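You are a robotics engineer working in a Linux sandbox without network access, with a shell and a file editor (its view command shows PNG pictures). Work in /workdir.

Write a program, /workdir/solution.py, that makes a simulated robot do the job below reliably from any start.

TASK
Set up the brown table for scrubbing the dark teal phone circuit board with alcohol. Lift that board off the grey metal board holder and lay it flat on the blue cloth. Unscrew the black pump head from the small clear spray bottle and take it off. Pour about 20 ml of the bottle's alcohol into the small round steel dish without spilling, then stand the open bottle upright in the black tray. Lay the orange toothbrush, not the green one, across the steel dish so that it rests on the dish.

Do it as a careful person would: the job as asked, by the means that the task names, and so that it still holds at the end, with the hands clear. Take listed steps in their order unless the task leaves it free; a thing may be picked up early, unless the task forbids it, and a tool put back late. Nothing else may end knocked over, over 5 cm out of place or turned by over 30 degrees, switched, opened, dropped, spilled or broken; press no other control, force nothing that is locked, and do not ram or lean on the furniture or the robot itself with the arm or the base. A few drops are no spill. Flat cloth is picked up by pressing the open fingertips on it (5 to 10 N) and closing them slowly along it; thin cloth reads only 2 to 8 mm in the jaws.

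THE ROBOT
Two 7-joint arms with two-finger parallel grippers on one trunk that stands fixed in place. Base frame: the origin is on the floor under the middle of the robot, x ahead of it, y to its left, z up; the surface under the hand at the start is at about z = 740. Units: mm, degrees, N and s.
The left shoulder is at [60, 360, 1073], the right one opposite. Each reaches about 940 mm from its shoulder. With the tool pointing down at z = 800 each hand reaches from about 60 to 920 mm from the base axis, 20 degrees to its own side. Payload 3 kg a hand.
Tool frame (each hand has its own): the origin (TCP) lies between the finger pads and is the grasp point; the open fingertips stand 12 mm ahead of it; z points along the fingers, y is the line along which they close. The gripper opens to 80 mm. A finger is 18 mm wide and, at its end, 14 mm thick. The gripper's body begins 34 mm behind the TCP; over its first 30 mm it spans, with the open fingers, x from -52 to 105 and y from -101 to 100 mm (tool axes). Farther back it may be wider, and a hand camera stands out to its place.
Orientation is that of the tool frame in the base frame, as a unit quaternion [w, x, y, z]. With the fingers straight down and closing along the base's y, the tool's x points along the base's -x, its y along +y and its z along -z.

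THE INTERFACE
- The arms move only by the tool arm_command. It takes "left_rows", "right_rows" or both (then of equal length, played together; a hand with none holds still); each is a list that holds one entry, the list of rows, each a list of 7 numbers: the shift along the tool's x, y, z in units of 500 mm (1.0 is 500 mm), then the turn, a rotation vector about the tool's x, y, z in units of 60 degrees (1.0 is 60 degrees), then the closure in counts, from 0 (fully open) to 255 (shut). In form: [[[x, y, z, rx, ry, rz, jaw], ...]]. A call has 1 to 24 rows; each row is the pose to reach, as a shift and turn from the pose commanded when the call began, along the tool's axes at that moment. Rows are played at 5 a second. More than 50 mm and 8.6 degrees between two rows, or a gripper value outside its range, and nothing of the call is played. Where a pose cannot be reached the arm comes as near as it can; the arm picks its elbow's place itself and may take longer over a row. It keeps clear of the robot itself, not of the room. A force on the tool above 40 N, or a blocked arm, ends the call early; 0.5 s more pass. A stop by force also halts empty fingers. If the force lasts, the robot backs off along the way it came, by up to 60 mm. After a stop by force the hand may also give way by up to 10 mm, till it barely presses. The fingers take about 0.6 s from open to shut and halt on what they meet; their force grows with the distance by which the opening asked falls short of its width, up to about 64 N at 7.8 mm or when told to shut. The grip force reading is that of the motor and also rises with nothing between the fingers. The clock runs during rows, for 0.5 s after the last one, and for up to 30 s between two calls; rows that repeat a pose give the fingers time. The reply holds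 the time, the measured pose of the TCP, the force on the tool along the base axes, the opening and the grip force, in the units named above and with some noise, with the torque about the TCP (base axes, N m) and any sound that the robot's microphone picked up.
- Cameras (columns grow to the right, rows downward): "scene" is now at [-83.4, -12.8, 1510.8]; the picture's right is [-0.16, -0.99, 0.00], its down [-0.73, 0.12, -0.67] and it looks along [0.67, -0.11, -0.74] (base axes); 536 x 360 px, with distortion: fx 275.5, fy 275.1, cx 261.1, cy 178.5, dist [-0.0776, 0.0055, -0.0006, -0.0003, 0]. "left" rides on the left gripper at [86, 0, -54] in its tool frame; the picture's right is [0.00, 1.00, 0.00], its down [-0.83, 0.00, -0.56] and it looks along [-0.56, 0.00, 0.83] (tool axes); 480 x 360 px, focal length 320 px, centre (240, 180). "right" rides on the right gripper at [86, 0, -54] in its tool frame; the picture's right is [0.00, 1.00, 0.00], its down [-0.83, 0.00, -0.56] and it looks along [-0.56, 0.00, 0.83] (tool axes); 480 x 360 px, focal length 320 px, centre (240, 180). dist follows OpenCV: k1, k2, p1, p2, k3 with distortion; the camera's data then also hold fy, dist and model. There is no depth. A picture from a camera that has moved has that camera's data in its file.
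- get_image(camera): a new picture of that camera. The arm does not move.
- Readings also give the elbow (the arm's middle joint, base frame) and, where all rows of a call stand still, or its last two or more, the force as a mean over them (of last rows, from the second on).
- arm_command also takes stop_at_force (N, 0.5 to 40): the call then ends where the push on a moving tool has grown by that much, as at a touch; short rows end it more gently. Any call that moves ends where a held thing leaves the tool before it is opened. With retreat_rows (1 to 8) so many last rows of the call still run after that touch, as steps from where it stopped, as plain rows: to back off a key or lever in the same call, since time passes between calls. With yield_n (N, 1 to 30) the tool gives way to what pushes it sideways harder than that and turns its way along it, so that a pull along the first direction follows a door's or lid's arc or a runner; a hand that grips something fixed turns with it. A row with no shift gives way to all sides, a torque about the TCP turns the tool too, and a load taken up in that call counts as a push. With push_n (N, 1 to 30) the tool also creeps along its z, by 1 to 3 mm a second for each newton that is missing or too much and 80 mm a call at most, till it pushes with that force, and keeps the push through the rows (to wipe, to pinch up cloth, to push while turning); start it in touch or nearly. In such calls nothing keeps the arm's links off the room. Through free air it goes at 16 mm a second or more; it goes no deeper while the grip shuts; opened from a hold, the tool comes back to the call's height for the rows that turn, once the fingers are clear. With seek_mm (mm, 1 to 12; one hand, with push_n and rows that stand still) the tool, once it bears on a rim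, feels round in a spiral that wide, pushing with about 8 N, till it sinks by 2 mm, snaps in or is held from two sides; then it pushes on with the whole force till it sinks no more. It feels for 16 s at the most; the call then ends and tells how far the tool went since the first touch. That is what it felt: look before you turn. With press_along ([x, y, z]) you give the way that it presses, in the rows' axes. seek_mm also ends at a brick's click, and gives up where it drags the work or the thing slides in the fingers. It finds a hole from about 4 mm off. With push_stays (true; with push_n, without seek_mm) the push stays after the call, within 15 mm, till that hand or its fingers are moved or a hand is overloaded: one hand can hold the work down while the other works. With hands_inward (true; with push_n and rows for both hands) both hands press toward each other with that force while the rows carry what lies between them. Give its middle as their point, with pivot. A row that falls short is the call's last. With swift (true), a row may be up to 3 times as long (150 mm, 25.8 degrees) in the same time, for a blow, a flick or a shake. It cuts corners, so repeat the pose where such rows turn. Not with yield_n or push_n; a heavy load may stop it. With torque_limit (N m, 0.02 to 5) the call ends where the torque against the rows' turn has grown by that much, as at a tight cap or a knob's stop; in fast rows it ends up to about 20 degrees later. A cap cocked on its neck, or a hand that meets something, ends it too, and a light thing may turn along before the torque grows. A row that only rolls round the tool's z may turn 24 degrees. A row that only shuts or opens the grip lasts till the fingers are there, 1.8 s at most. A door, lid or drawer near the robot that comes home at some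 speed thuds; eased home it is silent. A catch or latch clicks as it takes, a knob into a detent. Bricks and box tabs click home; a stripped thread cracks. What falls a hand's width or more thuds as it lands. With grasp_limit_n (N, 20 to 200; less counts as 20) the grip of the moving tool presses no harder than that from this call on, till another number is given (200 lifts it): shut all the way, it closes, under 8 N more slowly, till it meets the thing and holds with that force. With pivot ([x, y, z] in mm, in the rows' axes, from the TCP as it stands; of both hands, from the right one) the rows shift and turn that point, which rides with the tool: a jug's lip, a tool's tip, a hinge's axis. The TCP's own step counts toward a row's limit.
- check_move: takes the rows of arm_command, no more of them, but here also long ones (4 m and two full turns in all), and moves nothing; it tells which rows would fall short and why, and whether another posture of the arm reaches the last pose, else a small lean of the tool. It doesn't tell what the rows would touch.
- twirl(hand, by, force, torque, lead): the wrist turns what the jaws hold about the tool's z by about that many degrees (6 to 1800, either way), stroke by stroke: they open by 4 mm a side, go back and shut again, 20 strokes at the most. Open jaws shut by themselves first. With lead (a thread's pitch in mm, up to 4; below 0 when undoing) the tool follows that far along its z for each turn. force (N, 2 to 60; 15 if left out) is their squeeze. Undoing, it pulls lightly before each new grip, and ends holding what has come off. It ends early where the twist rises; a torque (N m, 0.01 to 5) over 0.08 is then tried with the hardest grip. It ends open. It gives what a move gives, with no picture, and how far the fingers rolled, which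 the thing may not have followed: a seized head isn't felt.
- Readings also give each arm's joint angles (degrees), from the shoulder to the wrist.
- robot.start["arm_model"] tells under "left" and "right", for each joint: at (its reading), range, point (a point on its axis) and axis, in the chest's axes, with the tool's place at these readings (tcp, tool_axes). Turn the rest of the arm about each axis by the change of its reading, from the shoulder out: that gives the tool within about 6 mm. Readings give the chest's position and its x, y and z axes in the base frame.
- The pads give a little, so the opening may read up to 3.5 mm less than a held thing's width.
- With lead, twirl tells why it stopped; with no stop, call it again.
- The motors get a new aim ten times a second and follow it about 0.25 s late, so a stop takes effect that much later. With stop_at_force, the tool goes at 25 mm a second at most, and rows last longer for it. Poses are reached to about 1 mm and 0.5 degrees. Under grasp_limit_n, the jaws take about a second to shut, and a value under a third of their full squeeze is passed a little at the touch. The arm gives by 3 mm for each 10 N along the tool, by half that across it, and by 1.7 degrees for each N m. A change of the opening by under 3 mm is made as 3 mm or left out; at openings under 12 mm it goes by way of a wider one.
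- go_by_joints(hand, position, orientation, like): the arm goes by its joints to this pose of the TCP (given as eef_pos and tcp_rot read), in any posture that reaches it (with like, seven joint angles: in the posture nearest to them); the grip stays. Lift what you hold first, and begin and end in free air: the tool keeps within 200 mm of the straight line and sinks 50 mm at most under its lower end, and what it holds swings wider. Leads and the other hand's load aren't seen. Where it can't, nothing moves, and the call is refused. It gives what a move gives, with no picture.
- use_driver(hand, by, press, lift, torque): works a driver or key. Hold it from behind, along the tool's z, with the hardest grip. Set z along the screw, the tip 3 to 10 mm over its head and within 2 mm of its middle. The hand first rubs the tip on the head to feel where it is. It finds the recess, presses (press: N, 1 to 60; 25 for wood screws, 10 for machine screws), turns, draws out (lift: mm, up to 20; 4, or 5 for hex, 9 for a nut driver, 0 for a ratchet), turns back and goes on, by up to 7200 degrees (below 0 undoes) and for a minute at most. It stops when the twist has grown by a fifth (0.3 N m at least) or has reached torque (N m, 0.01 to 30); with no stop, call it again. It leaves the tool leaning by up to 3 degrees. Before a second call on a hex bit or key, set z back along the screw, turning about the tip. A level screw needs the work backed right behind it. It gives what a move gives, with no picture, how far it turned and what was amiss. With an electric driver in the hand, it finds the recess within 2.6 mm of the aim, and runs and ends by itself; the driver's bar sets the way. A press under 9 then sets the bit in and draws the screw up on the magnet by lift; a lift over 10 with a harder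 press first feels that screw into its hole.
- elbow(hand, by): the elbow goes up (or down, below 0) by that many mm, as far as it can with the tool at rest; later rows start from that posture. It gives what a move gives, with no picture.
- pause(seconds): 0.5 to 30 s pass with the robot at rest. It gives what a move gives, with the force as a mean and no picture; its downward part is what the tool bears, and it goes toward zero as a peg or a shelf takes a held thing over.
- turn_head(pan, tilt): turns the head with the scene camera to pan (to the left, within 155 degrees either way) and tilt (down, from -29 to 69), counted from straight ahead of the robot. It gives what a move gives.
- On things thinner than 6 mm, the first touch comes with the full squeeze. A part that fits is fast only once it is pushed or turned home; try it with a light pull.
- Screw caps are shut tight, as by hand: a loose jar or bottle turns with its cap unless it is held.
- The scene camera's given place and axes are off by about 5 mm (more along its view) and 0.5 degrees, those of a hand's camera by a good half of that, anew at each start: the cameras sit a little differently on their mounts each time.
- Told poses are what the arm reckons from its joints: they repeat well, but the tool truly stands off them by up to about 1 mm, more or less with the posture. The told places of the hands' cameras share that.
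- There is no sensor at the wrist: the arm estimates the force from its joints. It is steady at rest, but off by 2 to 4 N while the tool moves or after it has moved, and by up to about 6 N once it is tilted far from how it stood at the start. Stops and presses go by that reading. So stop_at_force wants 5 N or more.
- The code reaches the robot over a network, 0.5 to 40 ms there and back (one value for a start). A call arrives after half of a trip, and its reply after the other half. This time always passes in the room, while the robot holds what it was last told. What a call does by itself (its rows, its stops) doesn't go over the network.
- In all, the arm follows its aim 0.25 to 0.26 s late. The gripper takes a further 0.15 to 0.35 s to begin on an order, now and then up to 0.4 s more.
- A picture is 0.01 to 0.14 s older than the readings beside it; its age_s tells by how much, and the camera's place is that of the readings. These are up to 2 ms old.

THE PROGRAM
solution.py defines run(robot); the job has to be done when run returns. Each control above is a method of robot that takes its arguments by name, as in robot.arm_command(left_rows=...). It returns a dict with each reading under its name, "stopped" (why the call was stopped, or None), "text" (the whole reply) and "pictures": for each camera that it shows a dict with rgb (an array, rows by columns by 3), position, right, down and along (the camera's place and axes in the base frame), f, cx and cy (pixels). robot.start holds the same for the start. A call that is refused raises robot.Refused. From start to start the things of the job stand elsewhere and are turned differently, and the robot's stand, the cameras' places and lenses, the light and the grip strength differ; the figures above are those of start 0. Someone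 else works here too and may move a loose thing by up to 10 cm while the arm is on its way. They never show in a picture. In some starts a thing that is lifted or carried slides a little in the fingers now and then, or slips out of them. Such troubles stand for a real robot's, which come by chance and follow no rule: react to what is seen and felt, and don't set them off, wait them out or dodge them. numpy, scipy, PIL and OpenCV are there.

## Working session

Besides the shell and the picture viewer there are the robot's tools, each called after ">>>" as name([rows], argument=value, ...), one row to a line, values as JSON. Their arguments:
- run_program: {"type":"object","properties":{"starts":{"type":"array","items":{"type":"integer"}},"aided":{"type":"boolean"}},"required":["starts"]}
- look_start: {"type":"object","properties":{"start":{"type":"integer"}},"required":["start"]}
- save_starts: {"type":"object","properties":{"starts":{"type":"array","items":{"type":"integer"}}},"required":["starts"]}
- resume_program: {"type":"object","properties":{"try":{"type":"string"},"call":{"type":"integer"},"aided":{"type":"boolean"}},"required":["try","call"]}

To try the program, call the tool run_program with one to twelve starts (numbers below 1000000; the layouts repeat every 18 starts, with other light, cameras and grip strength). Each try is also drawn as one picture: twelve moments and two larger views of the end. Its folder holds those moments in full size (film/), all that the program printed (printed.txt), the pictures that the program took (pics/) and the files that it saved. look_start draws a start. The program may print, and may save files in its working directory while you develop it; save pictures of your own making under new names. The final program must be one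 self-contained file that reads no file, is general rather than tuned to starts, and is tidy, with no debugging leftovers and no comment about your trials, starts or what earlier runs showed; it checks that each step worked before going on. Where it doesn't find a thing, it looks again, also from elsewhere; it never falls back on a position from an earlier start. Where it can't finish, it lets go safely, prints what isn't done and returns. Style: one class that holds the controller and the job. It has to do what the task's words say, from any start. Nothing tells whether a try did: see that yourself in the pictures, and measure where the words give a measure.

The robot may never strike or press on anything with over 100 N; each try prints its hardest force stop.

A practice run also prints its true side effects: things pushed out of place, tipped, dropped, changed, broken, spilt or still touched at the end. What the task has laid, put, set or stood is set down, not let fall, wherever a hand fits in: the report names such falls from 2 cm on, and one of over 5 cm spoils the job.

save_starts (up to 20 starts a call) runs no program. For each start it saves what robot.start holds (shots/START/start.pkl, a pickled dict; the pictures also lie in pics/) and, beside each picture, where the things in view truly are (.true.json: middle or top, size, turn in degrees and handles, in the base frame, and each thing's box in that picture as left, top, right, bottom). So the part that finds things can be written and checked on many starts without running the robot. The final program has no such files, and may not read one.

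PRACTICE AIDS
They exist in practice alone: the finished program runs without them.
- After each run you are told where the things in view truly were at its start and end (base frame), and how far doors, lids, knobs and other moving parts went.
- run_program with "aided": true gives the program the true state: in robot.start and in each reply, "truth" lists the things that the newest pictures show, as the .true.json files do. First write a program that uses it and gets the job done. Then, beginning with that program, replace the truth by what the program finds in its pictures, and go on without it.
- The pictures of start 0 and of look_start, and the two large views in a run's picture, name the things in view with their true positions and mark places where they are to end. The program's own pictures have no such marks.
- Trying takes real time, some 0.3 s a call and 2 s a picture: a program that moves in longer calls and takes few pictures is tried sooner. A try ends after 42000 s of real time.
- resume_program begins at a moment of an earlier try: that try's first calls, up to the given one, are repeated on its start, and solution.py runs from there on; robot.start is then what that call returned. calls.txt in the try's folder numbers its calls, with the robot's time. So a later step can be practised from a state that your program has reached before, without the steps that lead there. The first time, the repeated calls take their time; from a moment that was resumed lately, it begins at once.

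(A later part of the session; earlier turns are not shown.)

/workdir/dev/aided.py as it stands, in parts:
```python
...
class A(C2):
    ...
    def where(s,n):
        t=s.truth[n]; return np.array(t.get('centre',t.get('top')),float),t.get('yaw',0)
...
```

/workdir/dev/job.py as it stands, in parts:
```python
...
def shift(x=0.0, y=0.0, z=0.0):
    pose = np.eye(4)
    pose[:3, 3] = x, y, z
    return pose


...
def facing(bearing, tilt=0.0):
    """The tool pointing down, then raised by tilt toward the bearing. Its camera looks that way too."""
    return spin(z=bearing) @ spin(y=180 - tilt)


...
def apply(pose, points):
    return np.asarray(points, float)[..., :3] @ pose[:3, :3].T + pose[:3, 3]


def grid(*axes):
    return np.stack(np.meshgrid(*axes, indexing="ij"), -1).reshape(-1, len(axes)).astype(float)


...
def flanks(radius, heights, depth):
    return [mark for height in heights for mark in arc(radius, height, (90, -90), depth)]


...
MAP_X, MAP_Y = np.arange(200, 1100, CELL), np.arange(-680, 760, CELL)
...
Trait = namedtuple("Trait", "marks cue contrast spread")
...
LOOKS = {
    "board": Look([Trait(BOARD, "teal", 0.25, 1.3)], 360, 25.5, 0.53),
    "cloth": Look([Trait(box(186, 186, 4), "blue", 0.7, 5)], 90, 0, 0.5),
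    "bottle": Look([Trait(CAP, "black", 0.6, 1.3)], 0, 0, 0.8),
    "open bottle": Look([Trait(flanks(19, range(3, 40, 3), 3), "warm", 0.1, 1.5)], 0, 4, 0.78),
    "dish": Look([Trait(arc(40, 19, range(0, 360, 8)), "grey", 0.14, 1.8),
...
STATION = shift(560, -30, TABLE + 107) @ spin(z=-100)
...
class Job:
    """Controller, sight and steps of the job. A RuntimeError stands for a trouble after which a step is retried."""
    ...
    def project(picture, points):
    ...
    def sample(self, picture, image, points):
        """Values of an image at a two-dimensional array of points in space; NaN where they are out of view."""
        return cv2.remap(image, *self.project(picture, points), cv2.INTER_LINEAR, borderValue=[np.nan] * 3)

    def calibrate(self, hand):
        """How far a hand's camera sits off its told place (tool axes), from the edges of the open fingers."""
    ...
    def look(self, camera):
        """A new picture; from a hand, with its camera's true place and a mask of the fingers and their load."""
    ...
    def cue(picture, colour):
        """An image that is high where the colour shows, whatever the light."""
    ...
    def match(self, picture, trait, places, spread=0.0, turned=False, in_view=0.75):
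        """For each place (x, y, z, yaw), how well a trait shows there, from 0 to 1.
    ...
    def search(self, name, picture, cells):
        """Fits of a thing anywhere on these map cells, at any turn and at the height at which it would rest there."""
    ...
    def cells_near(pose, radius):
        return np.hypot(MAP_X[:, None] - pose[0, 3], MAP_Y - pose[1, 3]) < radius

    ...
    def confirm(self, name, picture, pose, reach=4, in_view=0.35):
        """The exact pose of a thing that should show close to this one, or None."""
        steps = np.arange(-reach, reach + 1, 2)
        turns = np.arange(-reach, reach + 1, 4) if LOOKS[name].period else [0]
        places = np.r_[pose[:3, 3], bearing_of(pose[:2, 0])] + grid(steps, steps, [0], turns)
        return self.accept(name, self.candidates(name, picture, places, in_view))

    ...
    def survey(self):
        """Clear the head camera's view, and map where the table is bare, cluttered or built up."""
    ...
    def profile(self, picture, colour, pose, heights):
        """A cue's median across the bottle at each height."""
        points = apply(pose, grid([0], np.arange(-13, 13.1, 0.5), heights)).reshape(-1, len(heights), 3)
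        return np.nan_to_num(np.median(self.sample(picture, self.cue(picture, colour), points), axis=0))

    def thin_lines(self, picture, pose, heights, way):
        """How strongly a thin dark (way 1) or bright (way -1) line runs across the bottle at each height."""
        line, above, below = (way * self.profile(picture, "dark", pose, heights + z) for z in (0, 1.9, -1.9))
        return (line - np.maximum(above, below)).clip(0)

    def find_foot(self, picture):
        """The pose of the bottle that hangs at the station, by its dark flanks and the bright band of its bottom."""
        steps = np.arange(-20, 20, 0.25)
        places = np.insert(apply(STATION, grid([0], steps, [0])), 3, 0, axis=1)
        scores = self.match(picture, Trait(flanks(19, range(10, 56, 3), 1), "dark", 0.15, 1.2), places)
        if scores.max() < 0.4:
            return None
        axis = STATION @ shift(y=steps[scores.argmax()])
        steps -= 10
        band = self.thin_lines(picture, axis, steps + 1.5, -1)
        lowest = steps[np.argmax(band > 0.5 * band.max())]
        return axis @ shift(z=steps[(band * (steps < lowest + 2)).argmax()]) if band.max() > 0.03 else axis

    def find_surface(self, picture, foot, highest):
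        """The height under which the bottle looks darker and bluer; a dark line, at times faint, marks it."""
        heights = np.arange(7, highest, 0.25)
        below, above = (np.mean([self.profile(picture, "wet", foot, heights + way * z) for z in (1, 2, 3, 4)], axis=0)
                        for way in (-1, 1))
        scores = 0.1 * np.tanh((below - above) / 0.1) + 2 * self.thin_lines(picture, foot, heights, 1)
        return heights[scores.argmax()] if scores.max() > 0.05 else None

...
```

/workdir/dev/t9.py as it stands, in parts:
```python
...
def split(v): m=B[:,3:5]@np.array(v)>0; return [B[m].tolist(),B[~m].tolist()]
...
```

```bash
cd /workdir; cat > dev/wet.py <<'E'
import sys,cv2,numpy as np,json,glob
base={}; rows=[]
for d in sorted(glob.glob('runs/*/par.json')):
    p=json.load(open(d))
    if not p['ang']: base[p['run']]=cv2.imread(d[:-8]+'top.png')
for n in sys.argv[1:]:
    d=glob.glob(f'runs/{n}_*')[0]; p=json.load(open(d+'/par.json')); im=cv2.imread(d+'/top.png'); b=base[p['run']]
    f=lambda x:cv2.GaussianBlur(np.log(np.float32(x)+10),(0,0),1.5)
    e=f(im)-f(b); e-=cv2.medianBlur(e,5)*0+np.median(e,axis=(0,1)); m=np.abs(e).max(2)>0.06
    yy,xx=np.mgrid[:429,:858]; r=np.hypot(yy-214,xx%429-214)*.7
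    m&=(r>50)&(b.sum(2)>0)&(im.sum(2)>0); m=cv2.morphologyEx(np.uint8(m),cv2.MORPH_OPEN,np.ones((3,3)))>0
    print(n,p.get('lip'),p['ang'],'area',int(m[:,:429].sum()*.49),int(m[:,429:].sum()*.49))
    t=np.hstack([im,np.uint8(np.clip(128+500*e[:,:429],0,255))]); cv2.putText(t,n,(4,20),0,.7,(0,255,255),2); rows.append(cv2.resize(t,None,fx=.8,fy=.8,interpolation=cv2.INTER_AREA))
cv2.imwrite('pics/wet.png',np.vstack(rows))
E
python dev/wet.py 040 041; tail -12 runs/041_start27/trace.txt 2>/dev/null; ls runs/041_start27/pics | grep png | tr '\n' ' '
```

```text
040 -28 [*np.arange(tip,70,-8)[::-1]]+[tip]*3 area 581 985
041 -20 [*np.arange(tip,70,-1)[::-1]]+[tip]*3 area 2185 1342
137_left.png 151_right.png 155_right.png 162_left.png 177_left.png 180_left.png 183_left.png 186_left.png 189_left.png 
```

View /workdir/pics/wet.png

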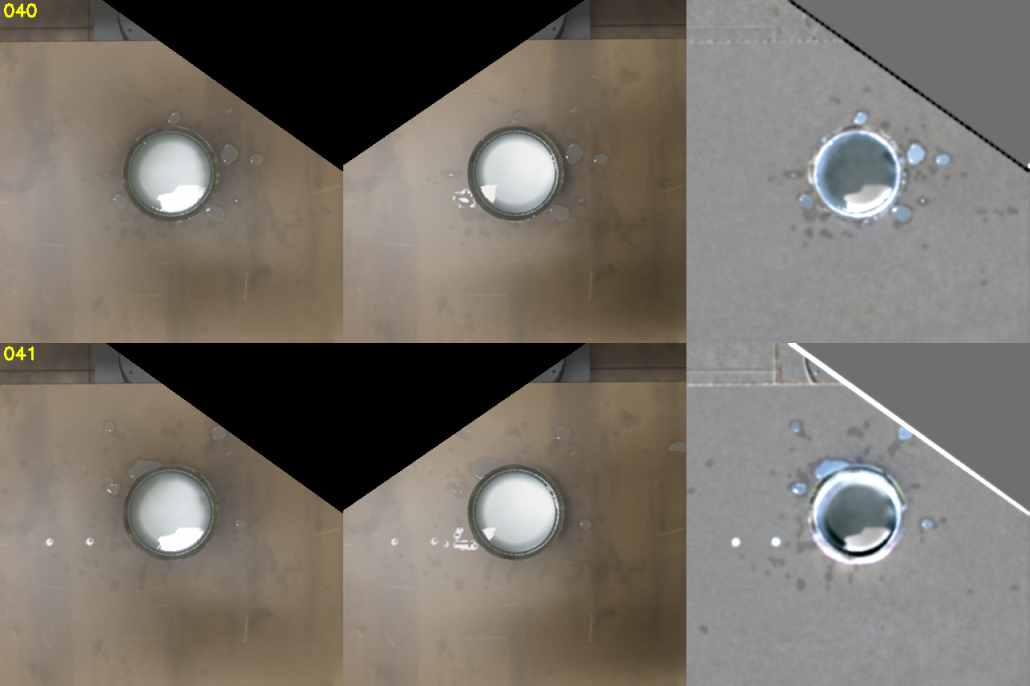

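```bash
cd /workdir; python - <<'E'
import glob,cv2,numpy as np
L=sorted(glob.glob('runs/041_start27/pics/*_left.png'))[-5:]+sorted(glob.glob('runs/040_start27/pics/*_left.png'))[-2:]
print(L)
cv2.imwrite('pics/lv.png',np.hstack([cv2.resize(cv2.imread(p)[70:270,190:290],None,fx=2,fy=2,interpolation=cv2.INTER_CUBIC) for p in L]))
E
```

```text
['runs/041_start27/pics/177_left.png', 'runs/041_start27/pics/180_left.png', 'runs/041_start27/pics/183_left.png', 'runs/041_start27/pics/186_left.png', 'runs/041_start27/pics/189_left.png', 'runs/040_start27/pics/186_left.png', 'runs/040_start27/pics/189_left.png']
```

View /workdir/pics/lv.png

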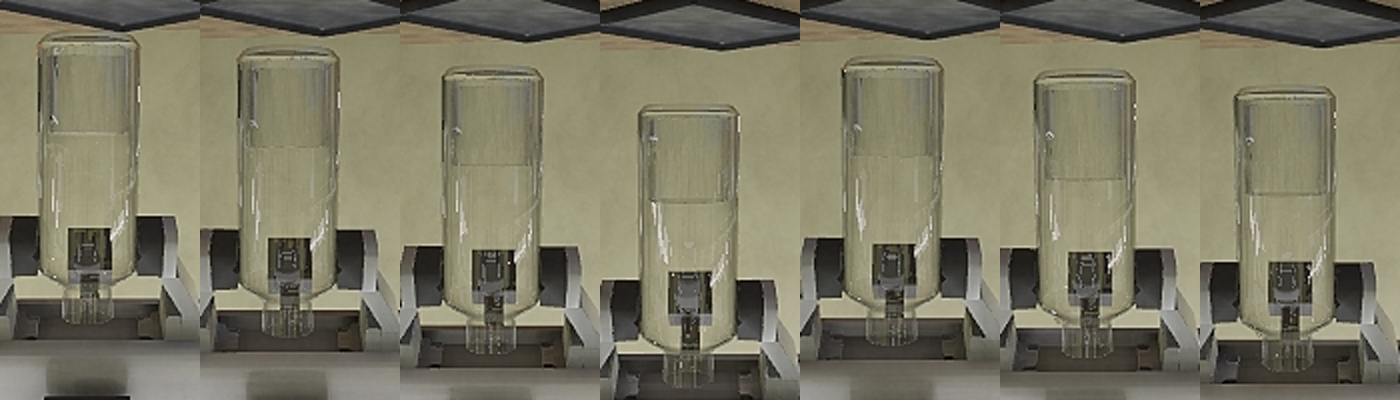

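```bash
cd /workdir; cat dev/off.py; cat runs/041_start27/pics/177_left.json; cat > dev/lv2.py <<'E'
import sys,glob,pickle,json
exec(open('/workdir/dev/job.py').read())
from PIL import Image
def load(p):
    d=json.load(open(p[:-3]+'json')); d={k:(np.array(v) if isinstance(v,list) else v) for k,v in d.items()}; d['rgb']=np.array(Image.open(p).convert('RGB')); return d
class R: pass
def job(run):
    r=R(); r.start=pickle.load(open(f'/workdir/runs/{run}/log.pkl','rb'))[0]['start']; return Job(r)
def prep(J,pic):
    pic=dict(pic); right=np.array(pic['right']); along=np.array(pic['along']); down=np.array(pic['down'])
    cam=np.array([[0,1,0],[-.83,0,-.56],[-.56,0,.83]]); Rm=np.array([right,down,along]).T@cam
    pic['position']=np.array(pic['position'])+Rm@J.mount['left']; pic['hidden']=np.zeros(pic['rgb'].shape[:2],np.uint8); return pic
if __name__=='__main__':
    J=job('037_start27')
    for p in sorted(glob.glob('runs/041_start27/pics/*_left.png'))[-5:]:
        pic=prep(J,load(p)); foot=J.find_foot(pic); print(p[-12:],'cam z',np.round(pic['position'][2]-847),'foot',np.round((inv(STATION)@foot)[1:3,3],1),J.find_surface(pic,foot,59))
        h=np.arange(7,59,1.); below,above=(np.mean([J.profile(pic,'wet',foot,h+w*z) for z in (1,2,3,4)],axis=0) for w in (-1,1))
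        print('  wet',np.int_(100*(below-above))); print('  line',np.int_(100*J.thin_lines(pic,foot,h,1)))
E
python dev/lv2.py
```

```text
exec(open('/workdir/dev/ortho.py').read())
import importlib,sys,time
sys.path.insert(0,'/workdir/dev')
import job as J
from job import *
NAME={'board':'phone mainboard','cloth':'microfibre cloth','bottle':'small spray bottle','open bottle':'small spray bottle','dish':'steel parts dish','tray':'black board tray','brush':'toothbrush','pump head':'spray pump head'}
class Fake:
    def __init__(s,start): s.start=start
    def get_image(s,camera): return {'pictures':{camera:s.e['pic']}}
    def turn_head(s,**k): return s.e['state']
_j={}
def setup(e,load=None):
    k=int(e['run'].split('start')[1])
    if k not in _j: _j[k]=Job(Fake(pickle.load(open(f'/workdir/runs/{e["run"]}/log.pkl','rb'))[0].get('start') or pickle.load(open(f'/workdir/shots/{k}/start.pkl','rb'))))
    j=_j[k]; j.robot.e=e; j.state=e['state']; j.parked={h:True for h in SIDE}; j.load={h:None for h in SIDE}
    if 'load' in e: j.load={h:l and Load(*l) for h,l in e['load'].items()}
    if load: j.load[e['cam']]=Load(load,inv(truth(e,load))@j.pose(e['cam']))
    return j
def truth(e,n):
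    t=e['truth'][NAME[n]]; c=np.array(t.get('centre',t.get('top')),float)
    c[2]-={'board':.5,'cloth':3,'bottle':52,'open bottle':52,'dish':9,'tray':4,'brush':8}[n]
    return shift(*c)@spin(z=t.get('yaw') or 0)
def err(e,n,f):
    if not f: return 'none'
    t=truth(e,n); p=f[0][1]; d=(p-t)[:3,3]; per=LOOKS[n].period
    dy=(bearing_of(p[:2,0])-bearing_of(t[:2,0])+per/2)%per-per/2 if per else 0
    riv=max([s for s,q in f if norm((q-p)[:3,3])>18 or (per==360 and norm(turn_of(inv(p)@q))>40)]+[0])
    return f"{d[0]:.0f},{d[1]:.0f}"+(f",z{d[2]:.0f}" if abs(d[2])>4 else '')+(f",a{dy:.0f}" if per else '')+f"({f[0][0]:.2f}/{riv:.2f})"
def ev(n,runs,*tags,load=None):
    for tag in tags:
        out=[];t0=time.time()
        for e in logs(runs,tag):
            j=setup(e,load); p=j.look(e['cam']); out.append(err(e,n,j.search(n,p,j.cells_near(truth(e,n),150))))
        print(n,tag,' '.join(out),f'{(time.time()-t0)/max(len(out),1):.1f}s')
def neg(n,runs,skip=()):
    out=[]
    for f in sorted(sum([glob.glob(f'/workdir/runs/{x}/log.pkl') for x in runs.split(',')],[])):
        for e in pickle.load(open(f,'rb')):
            e['run']=f.split('/')[-2]
            if e['cam']=='scene' or NAME[n] not in e['truth']: continue
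            j=setup(e); T=j.pose(e['cam'])
            if not 870<T[2,3]<1010 or T[2,2]>-.75: continue
            p=j.look(e['cam']); c=np.array(p['position'])+np.array(p['along'])*(p['position'][2]-TABLE)/-p['along'][2]
            cells=j.cells_near(shift(*c),150)&~j.cells_near(truth(e,n),dict(cloth=230,tray=220,brush=190,board=130).get(n,90))
            if cells.any():
                ft=j.search(n,p,cells)
                if ft: out.append((round(float(ft[0][0]),2),e['run'][-1]+e['tag']))
    print('NEG',n,len(out),sorted(out)[::-1][:6])
def conf(n,runs,*tags,load=None,off=(0,0)):
    for tag in tags:
        out=[]
        for e in logs(runs,tag):
            held=load and norm(truth(e,load)[:3,3]-e['state'][e['cam']+'_eef_pos'])<90 and e['state'][e['cam']+'_finger_gap']>4
            j=setup(e,load if held else None); p=j.look(e['cam']); j.accept=lambda n,f:f
            out.append(err(e,n,j.confirm(n,p,shift(*off)@truth(e,n)))); del j.accept
        print('conf',n,tag,off,' '.join(out))
{"position": [600.8, 204.9, 887.4], "right": [0.9852, -0.1715, 0.0003], "down": [0.0183, 0.1069, 0.9941], "along": [-0.1705, -0.9794, 0.1085], "f": 320.5, "cx": 240.0, "cy": 180.0, "age_s": 0.033}177_left.png cam z 39.0 foot [ 0.5 -5.2] 40.25
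  wet [ 9  4 -4 -8 -5 -3 -1  1  2  3  4  4  4  3  3  2  2  1  1  2  2  1  1  1
  0  0  0  1  2  3  4  5  4  4  3  2  1  1  0  0  0  0  0  0  1  1  1  0
  0  0  0  0]
  line [0 0 0 0 0 0 0 0 0 0 0 0 0 0 0 0 0 0 0 0 0 0 0 0 0 0 0 0 0 0 0 0 0 1 1 0 0
 0 0 0 0 0 0 0 0 0 0 0 0 0 0 0]
180_left.png cam z 34.0 foot [ 0.5 -6.5] 7.25
  wet [11  5  2 -3 -9 -4 -1  1  3  3  2  2  3  3  3  2  2  1  1  0  0  1  1  1
  1  0  0  0  0  1  2  3  5  6  5  4  3  1  0  0  0  0  0  0  0  1  1  1
  1  1  1  1]
  line [0 0 0 0 0 0 0 0 0 0 0 0 0 0 0 0 0 0 0 0 0 0 0 0 0 0 0 0 0 0 0 0 0 0 0 0 0
 0 0 0 0 0 0 0 0 0 0 0 0 0 0 0]
183_left.png cam z 28.0 foot [  0.5 -26.8] 11.5
  wet [-29 -33 -29  -5  26  62  91  95  78  52  25   5   0  -2  -6 -14 -18 -16
 -12  -2   7   9   7   4  -1  -2   0   2   3   3   3   3   2   1   1   0
   0   0   0   0   0   0   1   1   2   2   3   2   2   1   1   1]
  line [ 0  0  0  0 10 21  0  0  0  0  0  0  0  0  0  0  0  0  0 27  6  0  0  0
  0  1  0  0  0  0  0  0  0  0  0  0  0  0  0  0  0  0  0  0  0  0  0  0
  0  0  0  0]
186_left.png cam z 13.0 foot [ 0.5 -0.8] 34.0
  wet [  2   1   0   0   1   1   1   2   2   2   2   2   2   1   1   0   0   0
   0   0   0   0   0  -2  -3  -2   0   3   6   7   6   5   2   1   0   0
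   0   0   0   0   0   0   0   0   0   1   1   1   0   0 -10 -25]
  line [0 0 0 0 0 0 0 0 0 0 0 0 0 0 0 0 0 0 0 0 0 0 0 0 0 0 0 7 0 0 0 0 0 0 0 0 0
 0 0 0 0 0 0 0 0 0 0 0 0 0 0 0]
189_left.png cam z 31.0 foot [  0.5 -25. ] 12.0
  wet [-25 -31 -34 -20   9  44  80  97  88  64  37   8  -4 -12 -17 -14 -10  -1
   8  10   5   3  -3  -5  -1   1   2   3   3   3   3   3   2   1   0   0
   0   0   0   0   0   0   0   0   1   2   2   2   3   4   4   5]
  line [ 0  0  0  0  0 31  4  0  0  0  0  0  0  0  0  0  0 26  9  0  0  0  0  0
  1  0  0  0  0  0  0  0  0  0  0  0  0  0  0  0  0  0  0  0  0  0  0  0
  0  0  0  0]
```

```bash
cd /workdir; cat > dev/lv3.py <<'E'
exec(open('/workdir/dev/lv2.py').read().split("if __name__")[0])
import os
data=[]; mounts={}
for f in sorted(glob.glob('runs/*/log.pkl')):
    run=f.split('/')[1]
    if int(run[:3])<19: continue
    log=pickle.load(open(f,'rb'))
    if not log or 'start' not in log[0] or 'pictures' not in log[0]['start'] or 'left' not in log[0]['start']['pictures']: continue
    try: J=job(run)
    except Exception as e: print(run,e); continue
    for e in log:
        if e['tag'].startswith('read_level') and e['cam']=='left' and 'small spray bottle' in e['truth']:
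            c=np.array(e['truth']['small spray bottle']['centre'],float); t=apply(inv(STATION),c-[0,0,52])
            data.append(dict(run=run,pic=prep(J,e['pic']),true=t,closed=e['state']['right_finger_gap']<30,t=e['state']['t']))
for d,src in [(d,None) for d in sorted(glob.glob('runs/038_*'))]+[('runs/040_start27','037_start27'),('runs/041_start27','037_start27')]:
    if src: J=job(src)
    else:
        J=Job.__new__(Job); p=load(d+'/pics/000_left.png'); cam=np.array([[0,1,0],[-.83,0,-.56],[-.56,0,.83]])
        T=facing(0); T[:3,3]=p['position']-T[:3,:3]@[86,0,-54]; J.pose=lambda h:T; J.state={'pictures':{'left':p},'left_finger_gap':80.}; J.mount={'left':J.calibrate('left')}
    for p in sorted(glob.glob(d+'/pics/*_left.png')):
        pic=load(p)
        if abs(pic['along'][2]-.11)<.04 and abs(pic['along'][1]+.98)<.02: data.append(dict(run=d[5:],pic=prep(J,pic),true=np.zeros(3),closed=not src and int(p[-12:-9])<110,t=int(p[-12:-9])))
pickle.dump(data,open('dev/levels.pkl','wb')); print(len(data))
J=Job.__new__(Job)
for d in data:
    f=J.find_foot(d['pic']); e=None if f is None else (inv(STATION)@f)[2,3]-d['true'][2]
    if e is None or abs(e)>1.8 or abs(d['true'][2])>2: print(d['run'],d['t'],d['closed'],np.round(d['true'],1),e)
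E
python dev/lv3.py
```

```text
275
019_start8 231.0 False [ 0.  0. -4.] -0.25
019_start8 233.4 False [ 0.  0. -4.] -0.25
019_start8 235.7 False [ 0.  0. -5.] 0.25
019_start8 237.9 False [ 0.  0. -5.] 0.5
019_start8 240.3 False [ 0.  0. -5.] 5.0
019_start8 243.0 False [ 0.  0. -5.] -1.5
019_start8 305.3 False [ 1.   0.2 -9. ] 0.25
019_start8 307.6 False [ 1.   0.2 -9. ] 0.0
019_start8 309.8 False [ 1.   0.2 -9. ] 0.0
019_start8 312.3 False [ 1.   0.2 -9. ] -1.25
019_start8 314.6 False [ 1.   0.2 -9. ] -0.5
019_start8 316.9 False [ 1.   0.2 -9. ] -1.75
019_start8 332.0 False [-0.2  1.  -8. ] -0.25
019_start8 334.4 False [-0.2  1.  -8. ] -1.25
019_start8 336.7 False [-0.2  1.  -8. ] -2.5
019_start8 339.0 False [-0.2  1.  -8. ] -2.0
019_start8 341.3 False [-0.2  1.  -8. ] -0.75
019_start8 343.6 False [-0.2  1.  -8. ] -2.0
019_start8 358.7 False [ 1.   0.2 -9. ] 0.5
019_start8 361.2 False [ 1.   0.2 -9. ] -0.75
019_start8 363.5 False [ 1.   0.2 -9. ] -2.0
019_start8 365.8 False [ 1.   0.2 -9. ] -1.25
019_start8 368.0 False [ 1.   0.2 -9. ] -8.0
019_start8 370.3 False [ 1.   0.2 -9. ] -1.5
019_start8 385.4 False [ 0.  0. -9.] 0.25
019_start8 387.9 False [ 0.  0. -9.] -1.0
019_start8 390.4 False [ 0.  0. -9.] 0.25
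019_start8 392.8 False [ 0.  0. -9.] -1.5
019_start8 395.1 False [ 1.   0.2 -9. ] -0.5
019_start8 397.4 False [ 0.  0. -9.] -1.5
025_start13 231.9 False [ 1.2 -0.8 -7. ] 1.5
025_start13 234.1 False [ 1.2 -0.8 -7. ] 1.75
025_start14 77.7 True [ -0.2   1.  -15. ] 0.0
025_start14 79.9 True [ -1.2   0.8 -15. ] 0.5
027_start12 78.4 True [-0.8 -1.2 -1. ] 2.25
027_start12 80.7 True [-0.8 -1.2 -1. ] 2.25
027_start12 238.9 False [ 0.  0. -2.] 2.25
027_start12 241.1 False [ 0.  0. -2.] 2.0
028_start15 77.8 True [0.8 1.2 0. ] 2.0
028_start15 233.4 False [ 0.  0. -3.] 2.0
028_start15 235.7 False [ 0.  0. -3.] 2.0
028_start2 236.1 False [ 0.8  1.2 -1. ] 2.0
029_start3 74.2 True [ 0.  0. -1.] 2.0
029_start3 76.4 True [ 0.  0. -1.] 2.0
029_start4 82.1 True [ 0.2 -1.  -1. ] 2.5
029_start4 84.3 True [ 0.2 -1.  -1. ] 2.5
029_start5 240.0 False [ 0.8  1.2 -3. ] 1.0
029_start5 242.2 False [ 0.8  1.2 -3. ] 1.25
029_start6 186.7 True [ -70.3  -90.6 -140. ] None
029_start6 189.0 True [ -70.3  -90.6 -140. ] None
029_start6 191.3 True [ -70.3  -90.6 -140. ] None
029_start6 193.7 True [ -70.3  -90.6 -140. ] None
029_start6 196.0 True [ -70.3  -90.6 -140. ] None
029_start6 211.3 True [ -70.3  -90.6 -140. ] None
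029_start6 213.9 True [ -70.3  -90.6 -140. ] None
029_start6 216.2 True [ -70.3  -90.6 -140. ] None
029_start6 218.5 True [ -70.3  -90.6 -140. ] None
029_start6 220.8 True [ -70.3  -90.6 -140. ] None
029_start6 236.2 True [ -70.3  -90.6 -140. ] None
029_start6 238.5 True [ -70.3  -90.6 -140. ] None
029_start6 240.9 True [ -70.3  -90.6 -140. ] None
029_start6 243.2 True [ -70.3  -90.6 -140. ] None
029_start6 245.5 True [ -70.3  -90.6 -140. ] None
029_start6 260.7 True [ -70.3  -90.6 -140. ] None
029_start6 263.1 True [ -70.3  -90.6 -140. ] None
029_start6 265.4 True [ -70.3  -90.6 -140. ] None
029_start6 267.7 True [ -70.3  -90.6 -140. ] None
029_start6 270.0 True [ -70.3  -90.6 -140. ] None
029_start6 285.2 True [ -70.3  -90.6 -140. ] None
029_start6 287.6 True [ -70.3  -90.6 -140. ] None
029_start6 289.9 True [ -70.3  -90.6 -140. ] None
029_start6 292.4 True [ -70.3  -90.6 -140. ] None
029_start6 294.7 True [ -70.3  -90.6 -140. ] None
030_start10 234.1 False [ 0.  0. -3.] 1.25
030_start10 236.4 False [ 0.  0. -3.] -24.25
030_start10 238.6 False [ 0.  0. -3.] 1.25
030_start21 78.2 True [0.8 1.2 0. ] 2.5
030_start21 80.5 True [0.8 1.2 0. ] 3.0
030_start21 260.5 False [ 1.2 -0.8 -2. ] -28.0
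030_start21 262.8 False [ 1.2 -0.8 -2. ] 2.25
030_start21 265.1 False [ 1.2 -0.8 -2. ] -25.25
030_start21 267.4 False [ 1.2 -0.8 -2. ] 2.5
030_start6 76.6 True [0. 0. 0.] 2.0
030_start6 79.0 True [0. 0. 0.] 2.0
033_start12 245.1 False [-1.  -0.2 -1. ] 2.25
033_start12 247.3 False [-1.  -0.2 -1. ] 2.25
037_start27 243.6 False [ 1.   0.2 -3. ] 1.5
037_start27 245.8 False [ 1.   0.2 -3. ] 1.5
037_start33 77.7 True [1.  0.2 0. ] 2.0
037_start33 80.0 True [1.  0.2 0. ] 2.0
037_start33 238.6 False [ 1.   0.2 -2. ] 2.5
037_start33 240.8 False [ 1.   0.2 -2. ] -27.5
037_start33 243.1 False [ 1.   0.2 -2. ] 2.25
038_start102 74 True [0. 0. 0.] 3.75
038_start102 78 True [0. 0. 0.] 4.0
038_start104 74 True [0. 0. 0.] 2.5
038_start104 78 True [0. 0. 0.] 2.5
038_start104 159 False [0. 0. 0.] 2.25
038_start104 163 False [0. 0. 0.] 2.25
038_start105 74 True [0. 0. 0.] 2.5
038_start105 78 True [0. 0. 0.] 2.25
040_start27 176 False [0. 0. 0.] -4.5
040_start27 179 False [0. 0. 0.] -6.0
041_start27 177 False [0. 0. 0.] -5.25
041_start27 180 False [0. 0. 0.] -6.5
041_start27 183 False [0. 0. 0.] -26.75
041_start27 189 False [0. 0. 0.] -25.0
```

```bash
cd /workdir; cat > dev/lv4.py <<'E'
exec(open('/workdir/dev/lv2.py').read().split("if __name__")[0])
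data=[d for d in pickle.load(open('dev/levels.pkl','rb')) if d['true'][2]>-50]; J=Job.__new__(Job)
want=[('030_start10',236.4),('030_start21',260.5),('030_start21',265.1),('037_start33',240.8),('040_start27',176),('041_start27',177),('041_start27',183),('041_start27',189),('038_start102',74),('025_start14',77.7),('019_start8',368.0),('019_start8',240.3)]
sel=[d for d in data if (d['run'],d['t']) in want]+data[45::19]
t=[]
for d in sel[:24]:
    pts=apply(STATION,grid([0],np.arange(-32,32,.4),np.arange(70,-40,-.4))).reshape(160,-1,3).transpose(1,0,2)
    im=np.uint8(np.nan_to_num(J.sample(d['pic'],np.float32(d['pic']['rgb']),np.ascontiguousarray(pts))))[...,::-1].copy()
    y=int((70-d['true'][2])/.4); im[y,:10]=(0,0,255); cv2.putText(im,d['run'].replace('start',''),(2,12),0,.4,(255,0,0),1); t.append(im)
while len(t)%8: t.append(t[0]*0)
cv2.imwrite('pics/lv.png',np.vstack([np.hstack(t[i:i+8]) for i in range(0,len(t),8)]))
E
python dev/lv4.py
```

```text
(no output)
```

View /workdir/pics/lv.png

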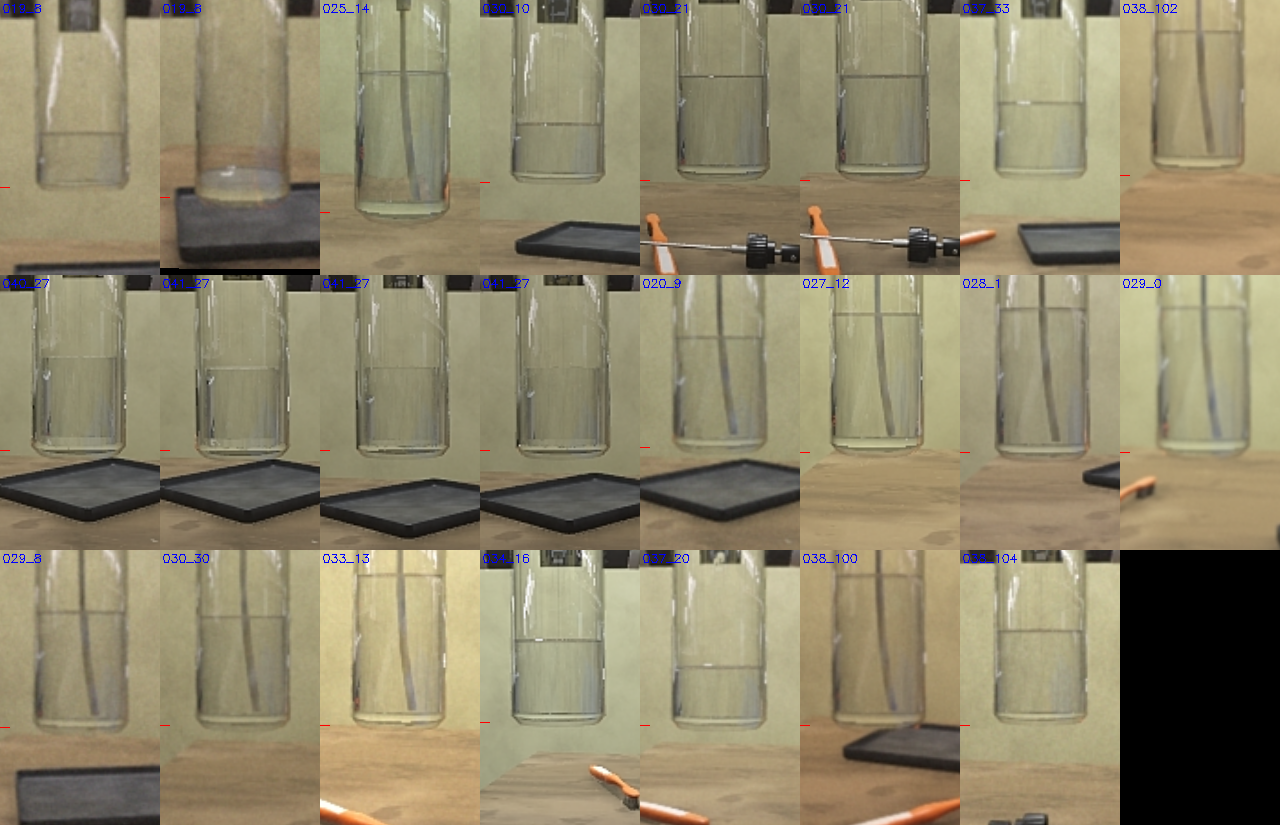

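```bash
cd /workdir; cat > dev/lv5.py <<'E'
exec(open('/workdir/dev/lv2.py').read().split("if __name__")[0])
data=[d for d in pickle.load(open('dev/levels.pkl','rb')) if d['true'][2]>-50]; J=Job.__new__(Job)
def new(self,picture,span=12,k=.3,scale=.06,off=0):
    steps = np.arange(-20, 20, 0.25)
    def flank_scores(heights, points):
        places = np.insert(apply(STATION, points), 3, 0, axis=1)
        return self.match(picture, Trait(flanks(19, heights, 1), "dark", 0.15, 1.2), places)
    scores = flank_scores(range(10,56,3), grid([0], steps, [0]))
    if scores.max() < 0.4: return None
    side = steps[scores.argmax()]; steps -= 10
    over, under = (flank_scores(way*np.arange(1,span)+off, grid([0],[side],steps)) for way in (1,-1))
    band = self.thin_lines(picture, STATION @ shift(y=side), steps + 1.5, -1)
    s = over-under + k*np.tanh(band/scale)
    z=steps[s.argmax()]
    return z, steps[(over-under).argmax()], s.max()-s[np.abs(steps-z)>3].max(), (over-under).max()
old=[(inv(STATION)@J.find_foot(d['pic']))[2,3] for d in data]
for kw in [dict(span=s,k=k,scale=sc,off=o) for s in (8,14) for k,sc in ((.3,.06),(.5,.1),(.8,.2)) for o in (0,2)]:
    r=np.array([new(J,d['pic'],**kw) for d in data]); t=np.array([d['true'][2] for d in data]); e=r[:,0]-t; eo=np.array(old)-t
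    ok=np.array([not d['run'].startswith('019') for d in data]); g=np.abs(eo-1)<3.1
    print(kw,'bad',(np.abs(e-1)>3.1)[ok].sum(),(np.abs(e-1)>3.1)[~ok].sum(),'diff>0.6',(np.abs(e-eo)>.6)[g&ok].sum(),'flank-only',np.round(np.percentile((r[:,1]-r[:,0])[ok],[0,5,50,95,100]),1),'margin',np.round(np.percentile(r[ok,2],[0,2,10,50]),2))
E
python dev/lv5.py
```

```text
{'span': 8, 'k': 0.3, 'scale': 0.06, 'off': 0} bad 1 16 diff>0.6 2 flank-only [-1.  0.  0.  1.  2.] margin [0.24 0.45 0.53 0.62]
{'span': 8, 'k': 0.3, 'scale': 0.06, 'off': 2} bad 0 15 diff>0.6 92 flank-only [-2.5 -1.8 -1.2 -0.2  0. ] margin [0.1  0.17 0.27 0.39]
{'span': 8, 'k': 0.5, 'scale': 0.1, 'off': 0} bad 0 16 diff>0.6 1 flank-only [-0.8 -0.2  0.2  1.   2. ] margin [0.3  0.56 0.66 0.78]
{'span': 8, 'k': 0.5, 'scale': 0.1, 'off': 2} bad 0 15 diff>0.6 15 flank-only [-2.8 -2.  -1.2 -0.5  0. ] margin [0.05 0.29 0.37 0.51]
{'span': 8, 'k': 0.8, 'scale': 0.2, 'off': 0} bad 0 16 diff>0.6 0 flank-only [-1.  -0.2  0.2  1.   2. ] margin [0.22 0.56 0.67 0.89]
{'span': 8, 'k': 0.8, 'scale': 0.2, 'off': 2} bad 1 15 diff>0.6 3 flank-only [-2.8 -2.2 -1.5 -0.8  2.2] margin [0.01 0.3  0.4  0.59]
{'span': 14, 'k': 0.3, 'scale': 0.06, 'off': 0} bad 0 17 diff>0.6 1 flank-only [-1.   0.   0.2  1.   2. ] margin [0.14 0.26 0.38 0.46]
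{'span': 14, 'k': 0.3, 'scale': 0.06, 'off': 2} bad 1 16 diff>0.6 62 flank-only [-2.5 -1.8 -1.2 -0.2  1. ] margin [0.02 0.14 0.24 0.33]
{'span': 14, 'k': 0.5, 'scale': 0.1, 'off': 0} bad 0 17 diff>0.6 1 flank-only [-1.  -0.2  0.2  1.2  2.2] margin [0.04 0.4  0.5  0.62]
{'span': 14, 'k': 0.5, 'scale': 0.1, 'off': 2} bad 1 15 diff>0.6 1 flank-only [-3.  -2.  -1.5 -0.2  2. ] margin [0.05 0.18 0.36 0.47]
{'span': 14, 'k': 0.8, 'scale': 0.2, 'off': 0} bad 1 17 diff>0.6 0 flank-only [-1.  -0.2  0.2  1.2  4.2] margin [0.05 0.4  0.51 0.74]
{'span': 14, 'k': 0.8, 'scale': 0.2, 'off': 2} bad 1 15 diff>0.6 0 flank-only [-3.  -2.2 -1.5 -0.5  2.2] margin [0.04 0.26 0.39 0.57]
```

```bash
cd /workdir; cat >> dev/lv5.py <<'E'
print([(d['t'],int(d['true'][2]),int(d['pic']['position'][2]-847),np.round(np.array(new(J,d['pic'],8,.5,.1))-[d['true'][2],d['true'][2],0,0],1).tolist()) for d in data if d['run'].startswith('019')])
print(np.round(np.percentile([new(J,d['pic'],8,.5,.1)[3] for d in data if not d['run'].startswith('019')],[0,1,5,50]),2))
E
sed -i 's/^for kw in \[.*/for kw in []:/' dev/lv5.py; python dev/lv5.py
```

```text
[(78.8, 1, 52, [-1.0, -1.5, 0.8, 0.9]), (81.0, 1, 37, [-0.5, -0.8, 0.8, 0.9]), (231.0, -4, 24, [-0.2, 0.2, 0.8, 1.0]), (233.4, -4, 12, [-0.2, 0.5, 0.6, 1.0]), (235.7, -5, 32, [0.2, 0.0, 0.8, 0.8]), (237.9, -5, 18, [0.5, 1.0, 0.7, 1.0]), (240.3, -5, 8, [0.8, 0.8, 0.3, 0.9]), (243.0, -5, 75, [11.8, 11.8, 0.1, 1.0]), (305.3, -9, 22, [0.2, 0.2, 0.7, 0.9]), (307.6, -9, 18, [0.0, 1.0, 0.7, 1.0]), (309.8, -9, 20, [0.5, 1.0, 0.6, 1.0]), (312.3, -9, 68, [9.0, 11.0, 0.2, 1.0]), (314.6, -9, 55, [3.8, 4.5, 0.1, 1.0]), (316.9, -9, 75, [14.5, 14.5, 0.4, 1.0]), (332.0, -8, 23, [-0.2, -0.2, 0.6, 0.9]), (334.4, -8, 64, [7.0, 8.0, 0.5, 1.0]), (336.7, -8, 80, [15.5, 15.5, 0.5, 1.0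]), (339.0, -8, 73, [11.8, 11.8, 0.3, 1.0]), (341.3, -8, 60, [6.8, 6.2, 0.2, 1.0]), (343.6, -8, 75, [13.2, 13.2, 0.4, 1.0]), (358.7, -9, 24, [0.2, 0.2, 0.7, 1.0]), (361.2, -9, 65, [8.8, 10.0, 0.5, 1.0]), (363.5, -9, 80, [16.8, 16.8, 0.4, 0.9]), (365.8, -9, 72, [12.5, 12.5, 0.3, 1.0]), (368.0, -9, 61, [7.2, 7.8, 0.3, 1.0]), (370.3, -9, 75, [14.5, 14.5, 0.4, 1.0]), (385.4, -9, 23, [0.2, 0.0, 0.7, 1.0]), (387.9, -9, 63, [6.8, 7.5, 0.2, 1.0]), (390.4, -9, 24, [0.0, -0.5, 0.7, 0.9]), (392.8, -9, 69, [10.2, 10.2, 0.3, 1.0]), (395.1, -9, 57, [3.5, 5.5, 0.1, 1.0]), (397.4, -9, 75, [14.8, 14.8, 0.4, 1.0])]
[0.61 0.74 0.84 0.97]
```

```bash
cd /workdir; cat > dev/lv6.py <<'E'
exec(open('/workdir/dev/lv2.py').read().split("if __name__")[0])
data=[d for d in pickle.load(open('dev/levels.pkl','rb')) if d['true'][2]>-50]; J=Job.__new__(Job)
def side(self,picture):
    steps = np.arange(-20, 20, 0.25)
    places = np.insert(apply(STATION, grid([0], steps, [0])), 3, 0, axis=1)
    return STATION@shift(y=steps[self.match(picture, Trait(flanks(19, range(10, 56, 3), 1), "dark", 0.15, 1.2), places).argmax()])
for d in data: d['axis']=side(J,d['pic']); d['old']=(inv(STATION)@J.find_foot(d['pic']))[2,3]
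def new(self,d,span=8,k=.5,scale=.1,c=.1,red=np.min,r=(18,20.2),cue='dark'):
    picture,axis=d['pic'],d['axis']; h=np.arange(-30-span,10+span,.25); n=4*span
    pts=apply(axis,grid([0],[r[0],-r[0],r[1],-r[1]],h)).reshape(4,-1,3)
    inner,outer=np.split(self.sample(picture,self.cue(picture,cue),pts),2)
    wall=red(np.tanh(np.abs(np.nan_to_num(inner-outer))/c),axis=0)
    ends=np.convolve(wall,np.r_[np.ones(n),0,-np.ones(n)]/n,'same')
    s=ends+k*np.tanh(self.thin_lines(picture,axis,h+1.5,-1)/scale)
    s=s[n:-n]; h=h[n:-n]; z=h[s.argmax()]
    return z,s.max()-s[np.abs(h-z)>3].max()
t=np.array([d['true'][2] for d in data]); old=np.array([d['old'] for d in data]); ok=np.array([not d['run'].startswith('019') for d in data]); g=np.abs(old-t-1)<3.1
if __name__=='__main__':
  for kw in [dict(span=s,k=k,scale=sc,c=c,red=red) for s in (8,12) for k,sc in ((.3,.06),(.5,.1)) for c in (.06,.12) for red in (np.min,np.mean)]:
    r=np.array([new(J,d,**kw) for d in data]); e=r[:,0]-t; kw['red']=kw['red'].__name__
    print(*kw.values(),'bad',(np.abs(e-.5)>3.6)[ok].sum(),(np.abs(e-.5)>3.6)[~ok].sum(),'diff',(np.abs(r[:,0]-old)>.6)[g&ok].sum(),'margin',np.round(np.percentile(r[ok,1],[0,2,10,50]),2),np.round(np.percentile(r[~ok,1],[0,10,50]),2))
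E
python dev/lv6.py
```

```text
8 0.3 0.06 0.06 min bad 0 3 diff 6 margin [0.31 0.4  0.51 0.58] [0.01 0.11 0.37]
8 0.3 0.06 0.06 mean bad 0 3 diff 2 margin [0.15 0.23 0.43 0.56] [0.01 0.08 0.34]
8 0.3 0.06 0.12 min bad 1 6 diff 11 margin [0.25 0.38 0.46 0.55] [0.   0.04 0.27]
8 0.3 0.06 0.12 mean bad 1 1 diff 2 margin [0.26 0.34 0.46 0.55] [0.04 0.06 0.34]
8 0.5 0.1 0.06 min bad 0 2 diff 1 margin [0.22 0.54 0.63 0.74] [0.   0.14 0.46]
8 0.5 0.1 0.06 mean bad 0 1 diff 1 margin [0.2  0.37 0.57 0.72] [0.01 0.15 0.42]
8 0.5 0.1 0.12 min bad 0 4 diff 1 margin [0.26 0.44 0.58 0.69] [0.   0.08 0.32]
8 0.5 0.1 0.12 mean bad 0 1 diff 1 margin [0.22 0.45 0.59 0.7 ] [0.02 0.14 0.4 ]
12 0.3 0.06 0.06 min bad 0 4 diff 6 margin [0.18 0.34 0.41 0.48] [0.01 0.08 0.31]
12 0.3 0.06 0.06 mean bad 0 2 diff 2 margin [0.11 0.19 0.36 0.46] [0.02 0.11 0.3 ]
12 0.3 0.06 0.12 min bad 1 7 diff 8 margin [0.22 0.3  0.39 0.46] [0.02 0.04 0.24]
12 0.3 0.06 0.12 mean bad 0 3 diff 1 margin [0.14 0.29 0.38 0.46] [0.01 0.06 0.28]
12 0.5 0.1 0.06 min bad 0 2 diff 1 margin [0.08 0.43 0.56 0.64] [0.04 0.09 0.39]
12 0.5 0.1 0.06 mean bad 0 2 diff 1 margin [0.   0.35 0.5  0.62] [0.06 0.13 0.37]
12 0.5 0.1 0.12 min bad 0 5 diff 1 margin [0.12 0.39 0.52 0.61] [0.02 0.04 0.3 ]
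12 0.5 0.1 0.12 mean bad 0 1 diff 1 margin [0.03 0.41 0.52 0.62] [0.03 0.1  0.34]
```

```bash
cd /workdir; python - <<'E'
p='dev/job.py'
s=open(p).read()
i=s.index('    def find_foot(self, picture):'); j=s.index('    def find_surface(')
s=s[:i]+'''    def find_foot(self, picture):
        """The pose of the bottle that hangs at the station: its flanks end at the bright band of its bottom."""
        sides, heights = np.arange(-20, 20, 0.25), np.arange(-38, 18, 0.25)
        places = np.insert(apply(STATION, grid([0], sides, [0])), 3, 0, axis=1)
        scores = self.match(picture, Trait(flanks(19, range(10, 56, 3), 1), "dark", 0.15, 1.2), places)
        if scores.max() < 0.4:
            return None
        axis = STATION @ shift(y=sides[scores.argmax()])
        points = apply(axis, grid([0], (18, -18, 20.2, -20.2), heights)).reshape(4, -1, 3)
        inner, outer = np.split(self.sample(picture, self.cue(picture, "dark"), points), 2)
        flank = np.tanh(np.abs(np.nan_to_num(inner - outer)) / 0.06).mean(0)
        ends = np.convolve(flank, np.sign(np.arange(32, -33, -1)) / 32, "same")
        scores = ends + 0.5 * np.tanh(self.thin_lines(picture, axis, heights + 1.5, -1) / 0.1)
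        return axis @ shift(z=heights[32 + scores[32:-32].argmax()])

'''+s[j:]
open(p,'w').write(s)
E
cat > dev/lv7.py <<'E'
exec(open('/workdir/dev/lv2.py').read().split("if __name__")[0])
data=[d for d in pickle.load(open('dev/levels.pkl','rb')) if d['true'][2]>-50 and not d['run'].startswith('019')]; J=Job.__new__(Job)
G={}
for d in data:
    f=J.find_foot(d['pic']); hi=76 if d['closed'] else 59; h=np.arange(7,hi,.25); pic=d['pic']
    below,above=(np.mean([J.profile(pic,'wet',f,h+w*z) for z in (1,2,3,4)],axis=0) for w in (-1,1))
    s=0.1*np.tanh((below-above)/.1)+2*J.thin_lines(pic,f,h,1); l=h[s.argmax()]
    G.setdefault((d['run'],d['closed']),[]).append((l,s.max(),s[np.abs(h-l)>3.5].max(),h[np.where(np.abs(h-l)>3.5,s,-1).argmax()]))
for k,v in G.items():
    v=np.array(v)
    if np.ptp(v[:,0])>1.1 or v[:,1].min()<.1 or (v[:,2]/v[:,1]).max()>.55: print(k,np.round(v,2).tolist())
print(len(G),np.round(np.percentile([x[1] for v in G.values() for x in v],[0,2,10,50]),2))
E
python dev/lv7.py
```

```text
('030_start21', False) [[38.75, 0.4, 0.06, 42.5], [39.5, 0.36, 0.08, 43.25], [39.0, 0.47, 0.08, 42.75], [40.25, 0.27, 0.08, 44.0]]
('030_start30', True) [[43.25, 0.08, 0.07, 47.0], [42.25, 0.2, 0.05, 46.0]]
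('040_start27', False) [[38.0, 0.05, 0.05, 11.5], [37.25, 0.04, 0.04, 13.25], [37.5, 0.12, 0.04, 9.5], [38.0, 0.12, 0.04, 9.25], [38.25, 0.18, 0.04, 42.0]]
('041_start27', False) [[36.0, 0.08, 0.05, 13.25], [33.5, 0.08, 0.04, 10.75], [33.5, 0.1, 0.04, 9.75], [34.0, 0.19, 0.05, 37.75], [34.0, 0.05, 0.04, 10.75]]
104 [0.04 0.08 0.19 0.29]
```

```bash
cd /workdir; cat > dev/hm.py <<'E'
exec(open('/workdir/dev/lv2.py').read().split("if __name__")[0])
d='runs/038_start103/pics/'
J=Job.__new__(Job); J.rest_height={name: np.full((len(MAP_X), len(MAP_Y)), look.height) for name, look in LOOKS.items()}
def L(n):
    p=load(d+n); p['hidden']=np.zeros(p['rgb'].shape[:2],np.uint8); return p
J.park=lambda h:None; J.overview=1; J.look=lambda c:L('179_scene.png'); J.survey()
pose=shift(401,56,740); t=[]
for n in ('133_scene.png','201_scene.png','210_scene.png'):
    p=L(n); J.accept=lambda n,f:f
    a=J.confirm('dish',p,pose,reach=16); b=J.search('dish',p,J.cells_near(pose,130)&J.bare)
    print(n,[(round(float(s),2),np.int_(q[:2,3]).tolist()) for s,q in a[:1]],[(round(float(s),2),np.int_(q[:2,3]).tolist()) for s,q in b[:3]])
    u,v=map(int,J.project(p,pose[:3,3])); im=cv2.resize(p['rgb'][v-50:v+30,u-55:u+55,::-1],None,fx=4,fy=4,interpolation=cv2.INTER_CUBIC)
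    x,y=J.project(p,b[0][1][:3,3]); cv2.circle(im,(int((x-u+55)*4),int((y-v+50)*4)),4,(0,0,255),-1); t.append(im)
cv2.imwrite('pics/hm.png',np.hstack(t))
E
python dev/hm.py
```

```text
133_scene.png [(0.98, [394, 49])] [(0.65, [492, 92]), (0.62, [488, 89]), (0.62, [498, 88])]
201_scene.png [(0.57, [378, 60])] [(0.61, [464, 86]), (0.6, [452, 86]), (0.59, [471, 88])]
210_scene.png [(0.52, [377, 57])] [(0.65, [457, 89]), (0.61, [458, 95]), (0.6, [467, 88])]
```

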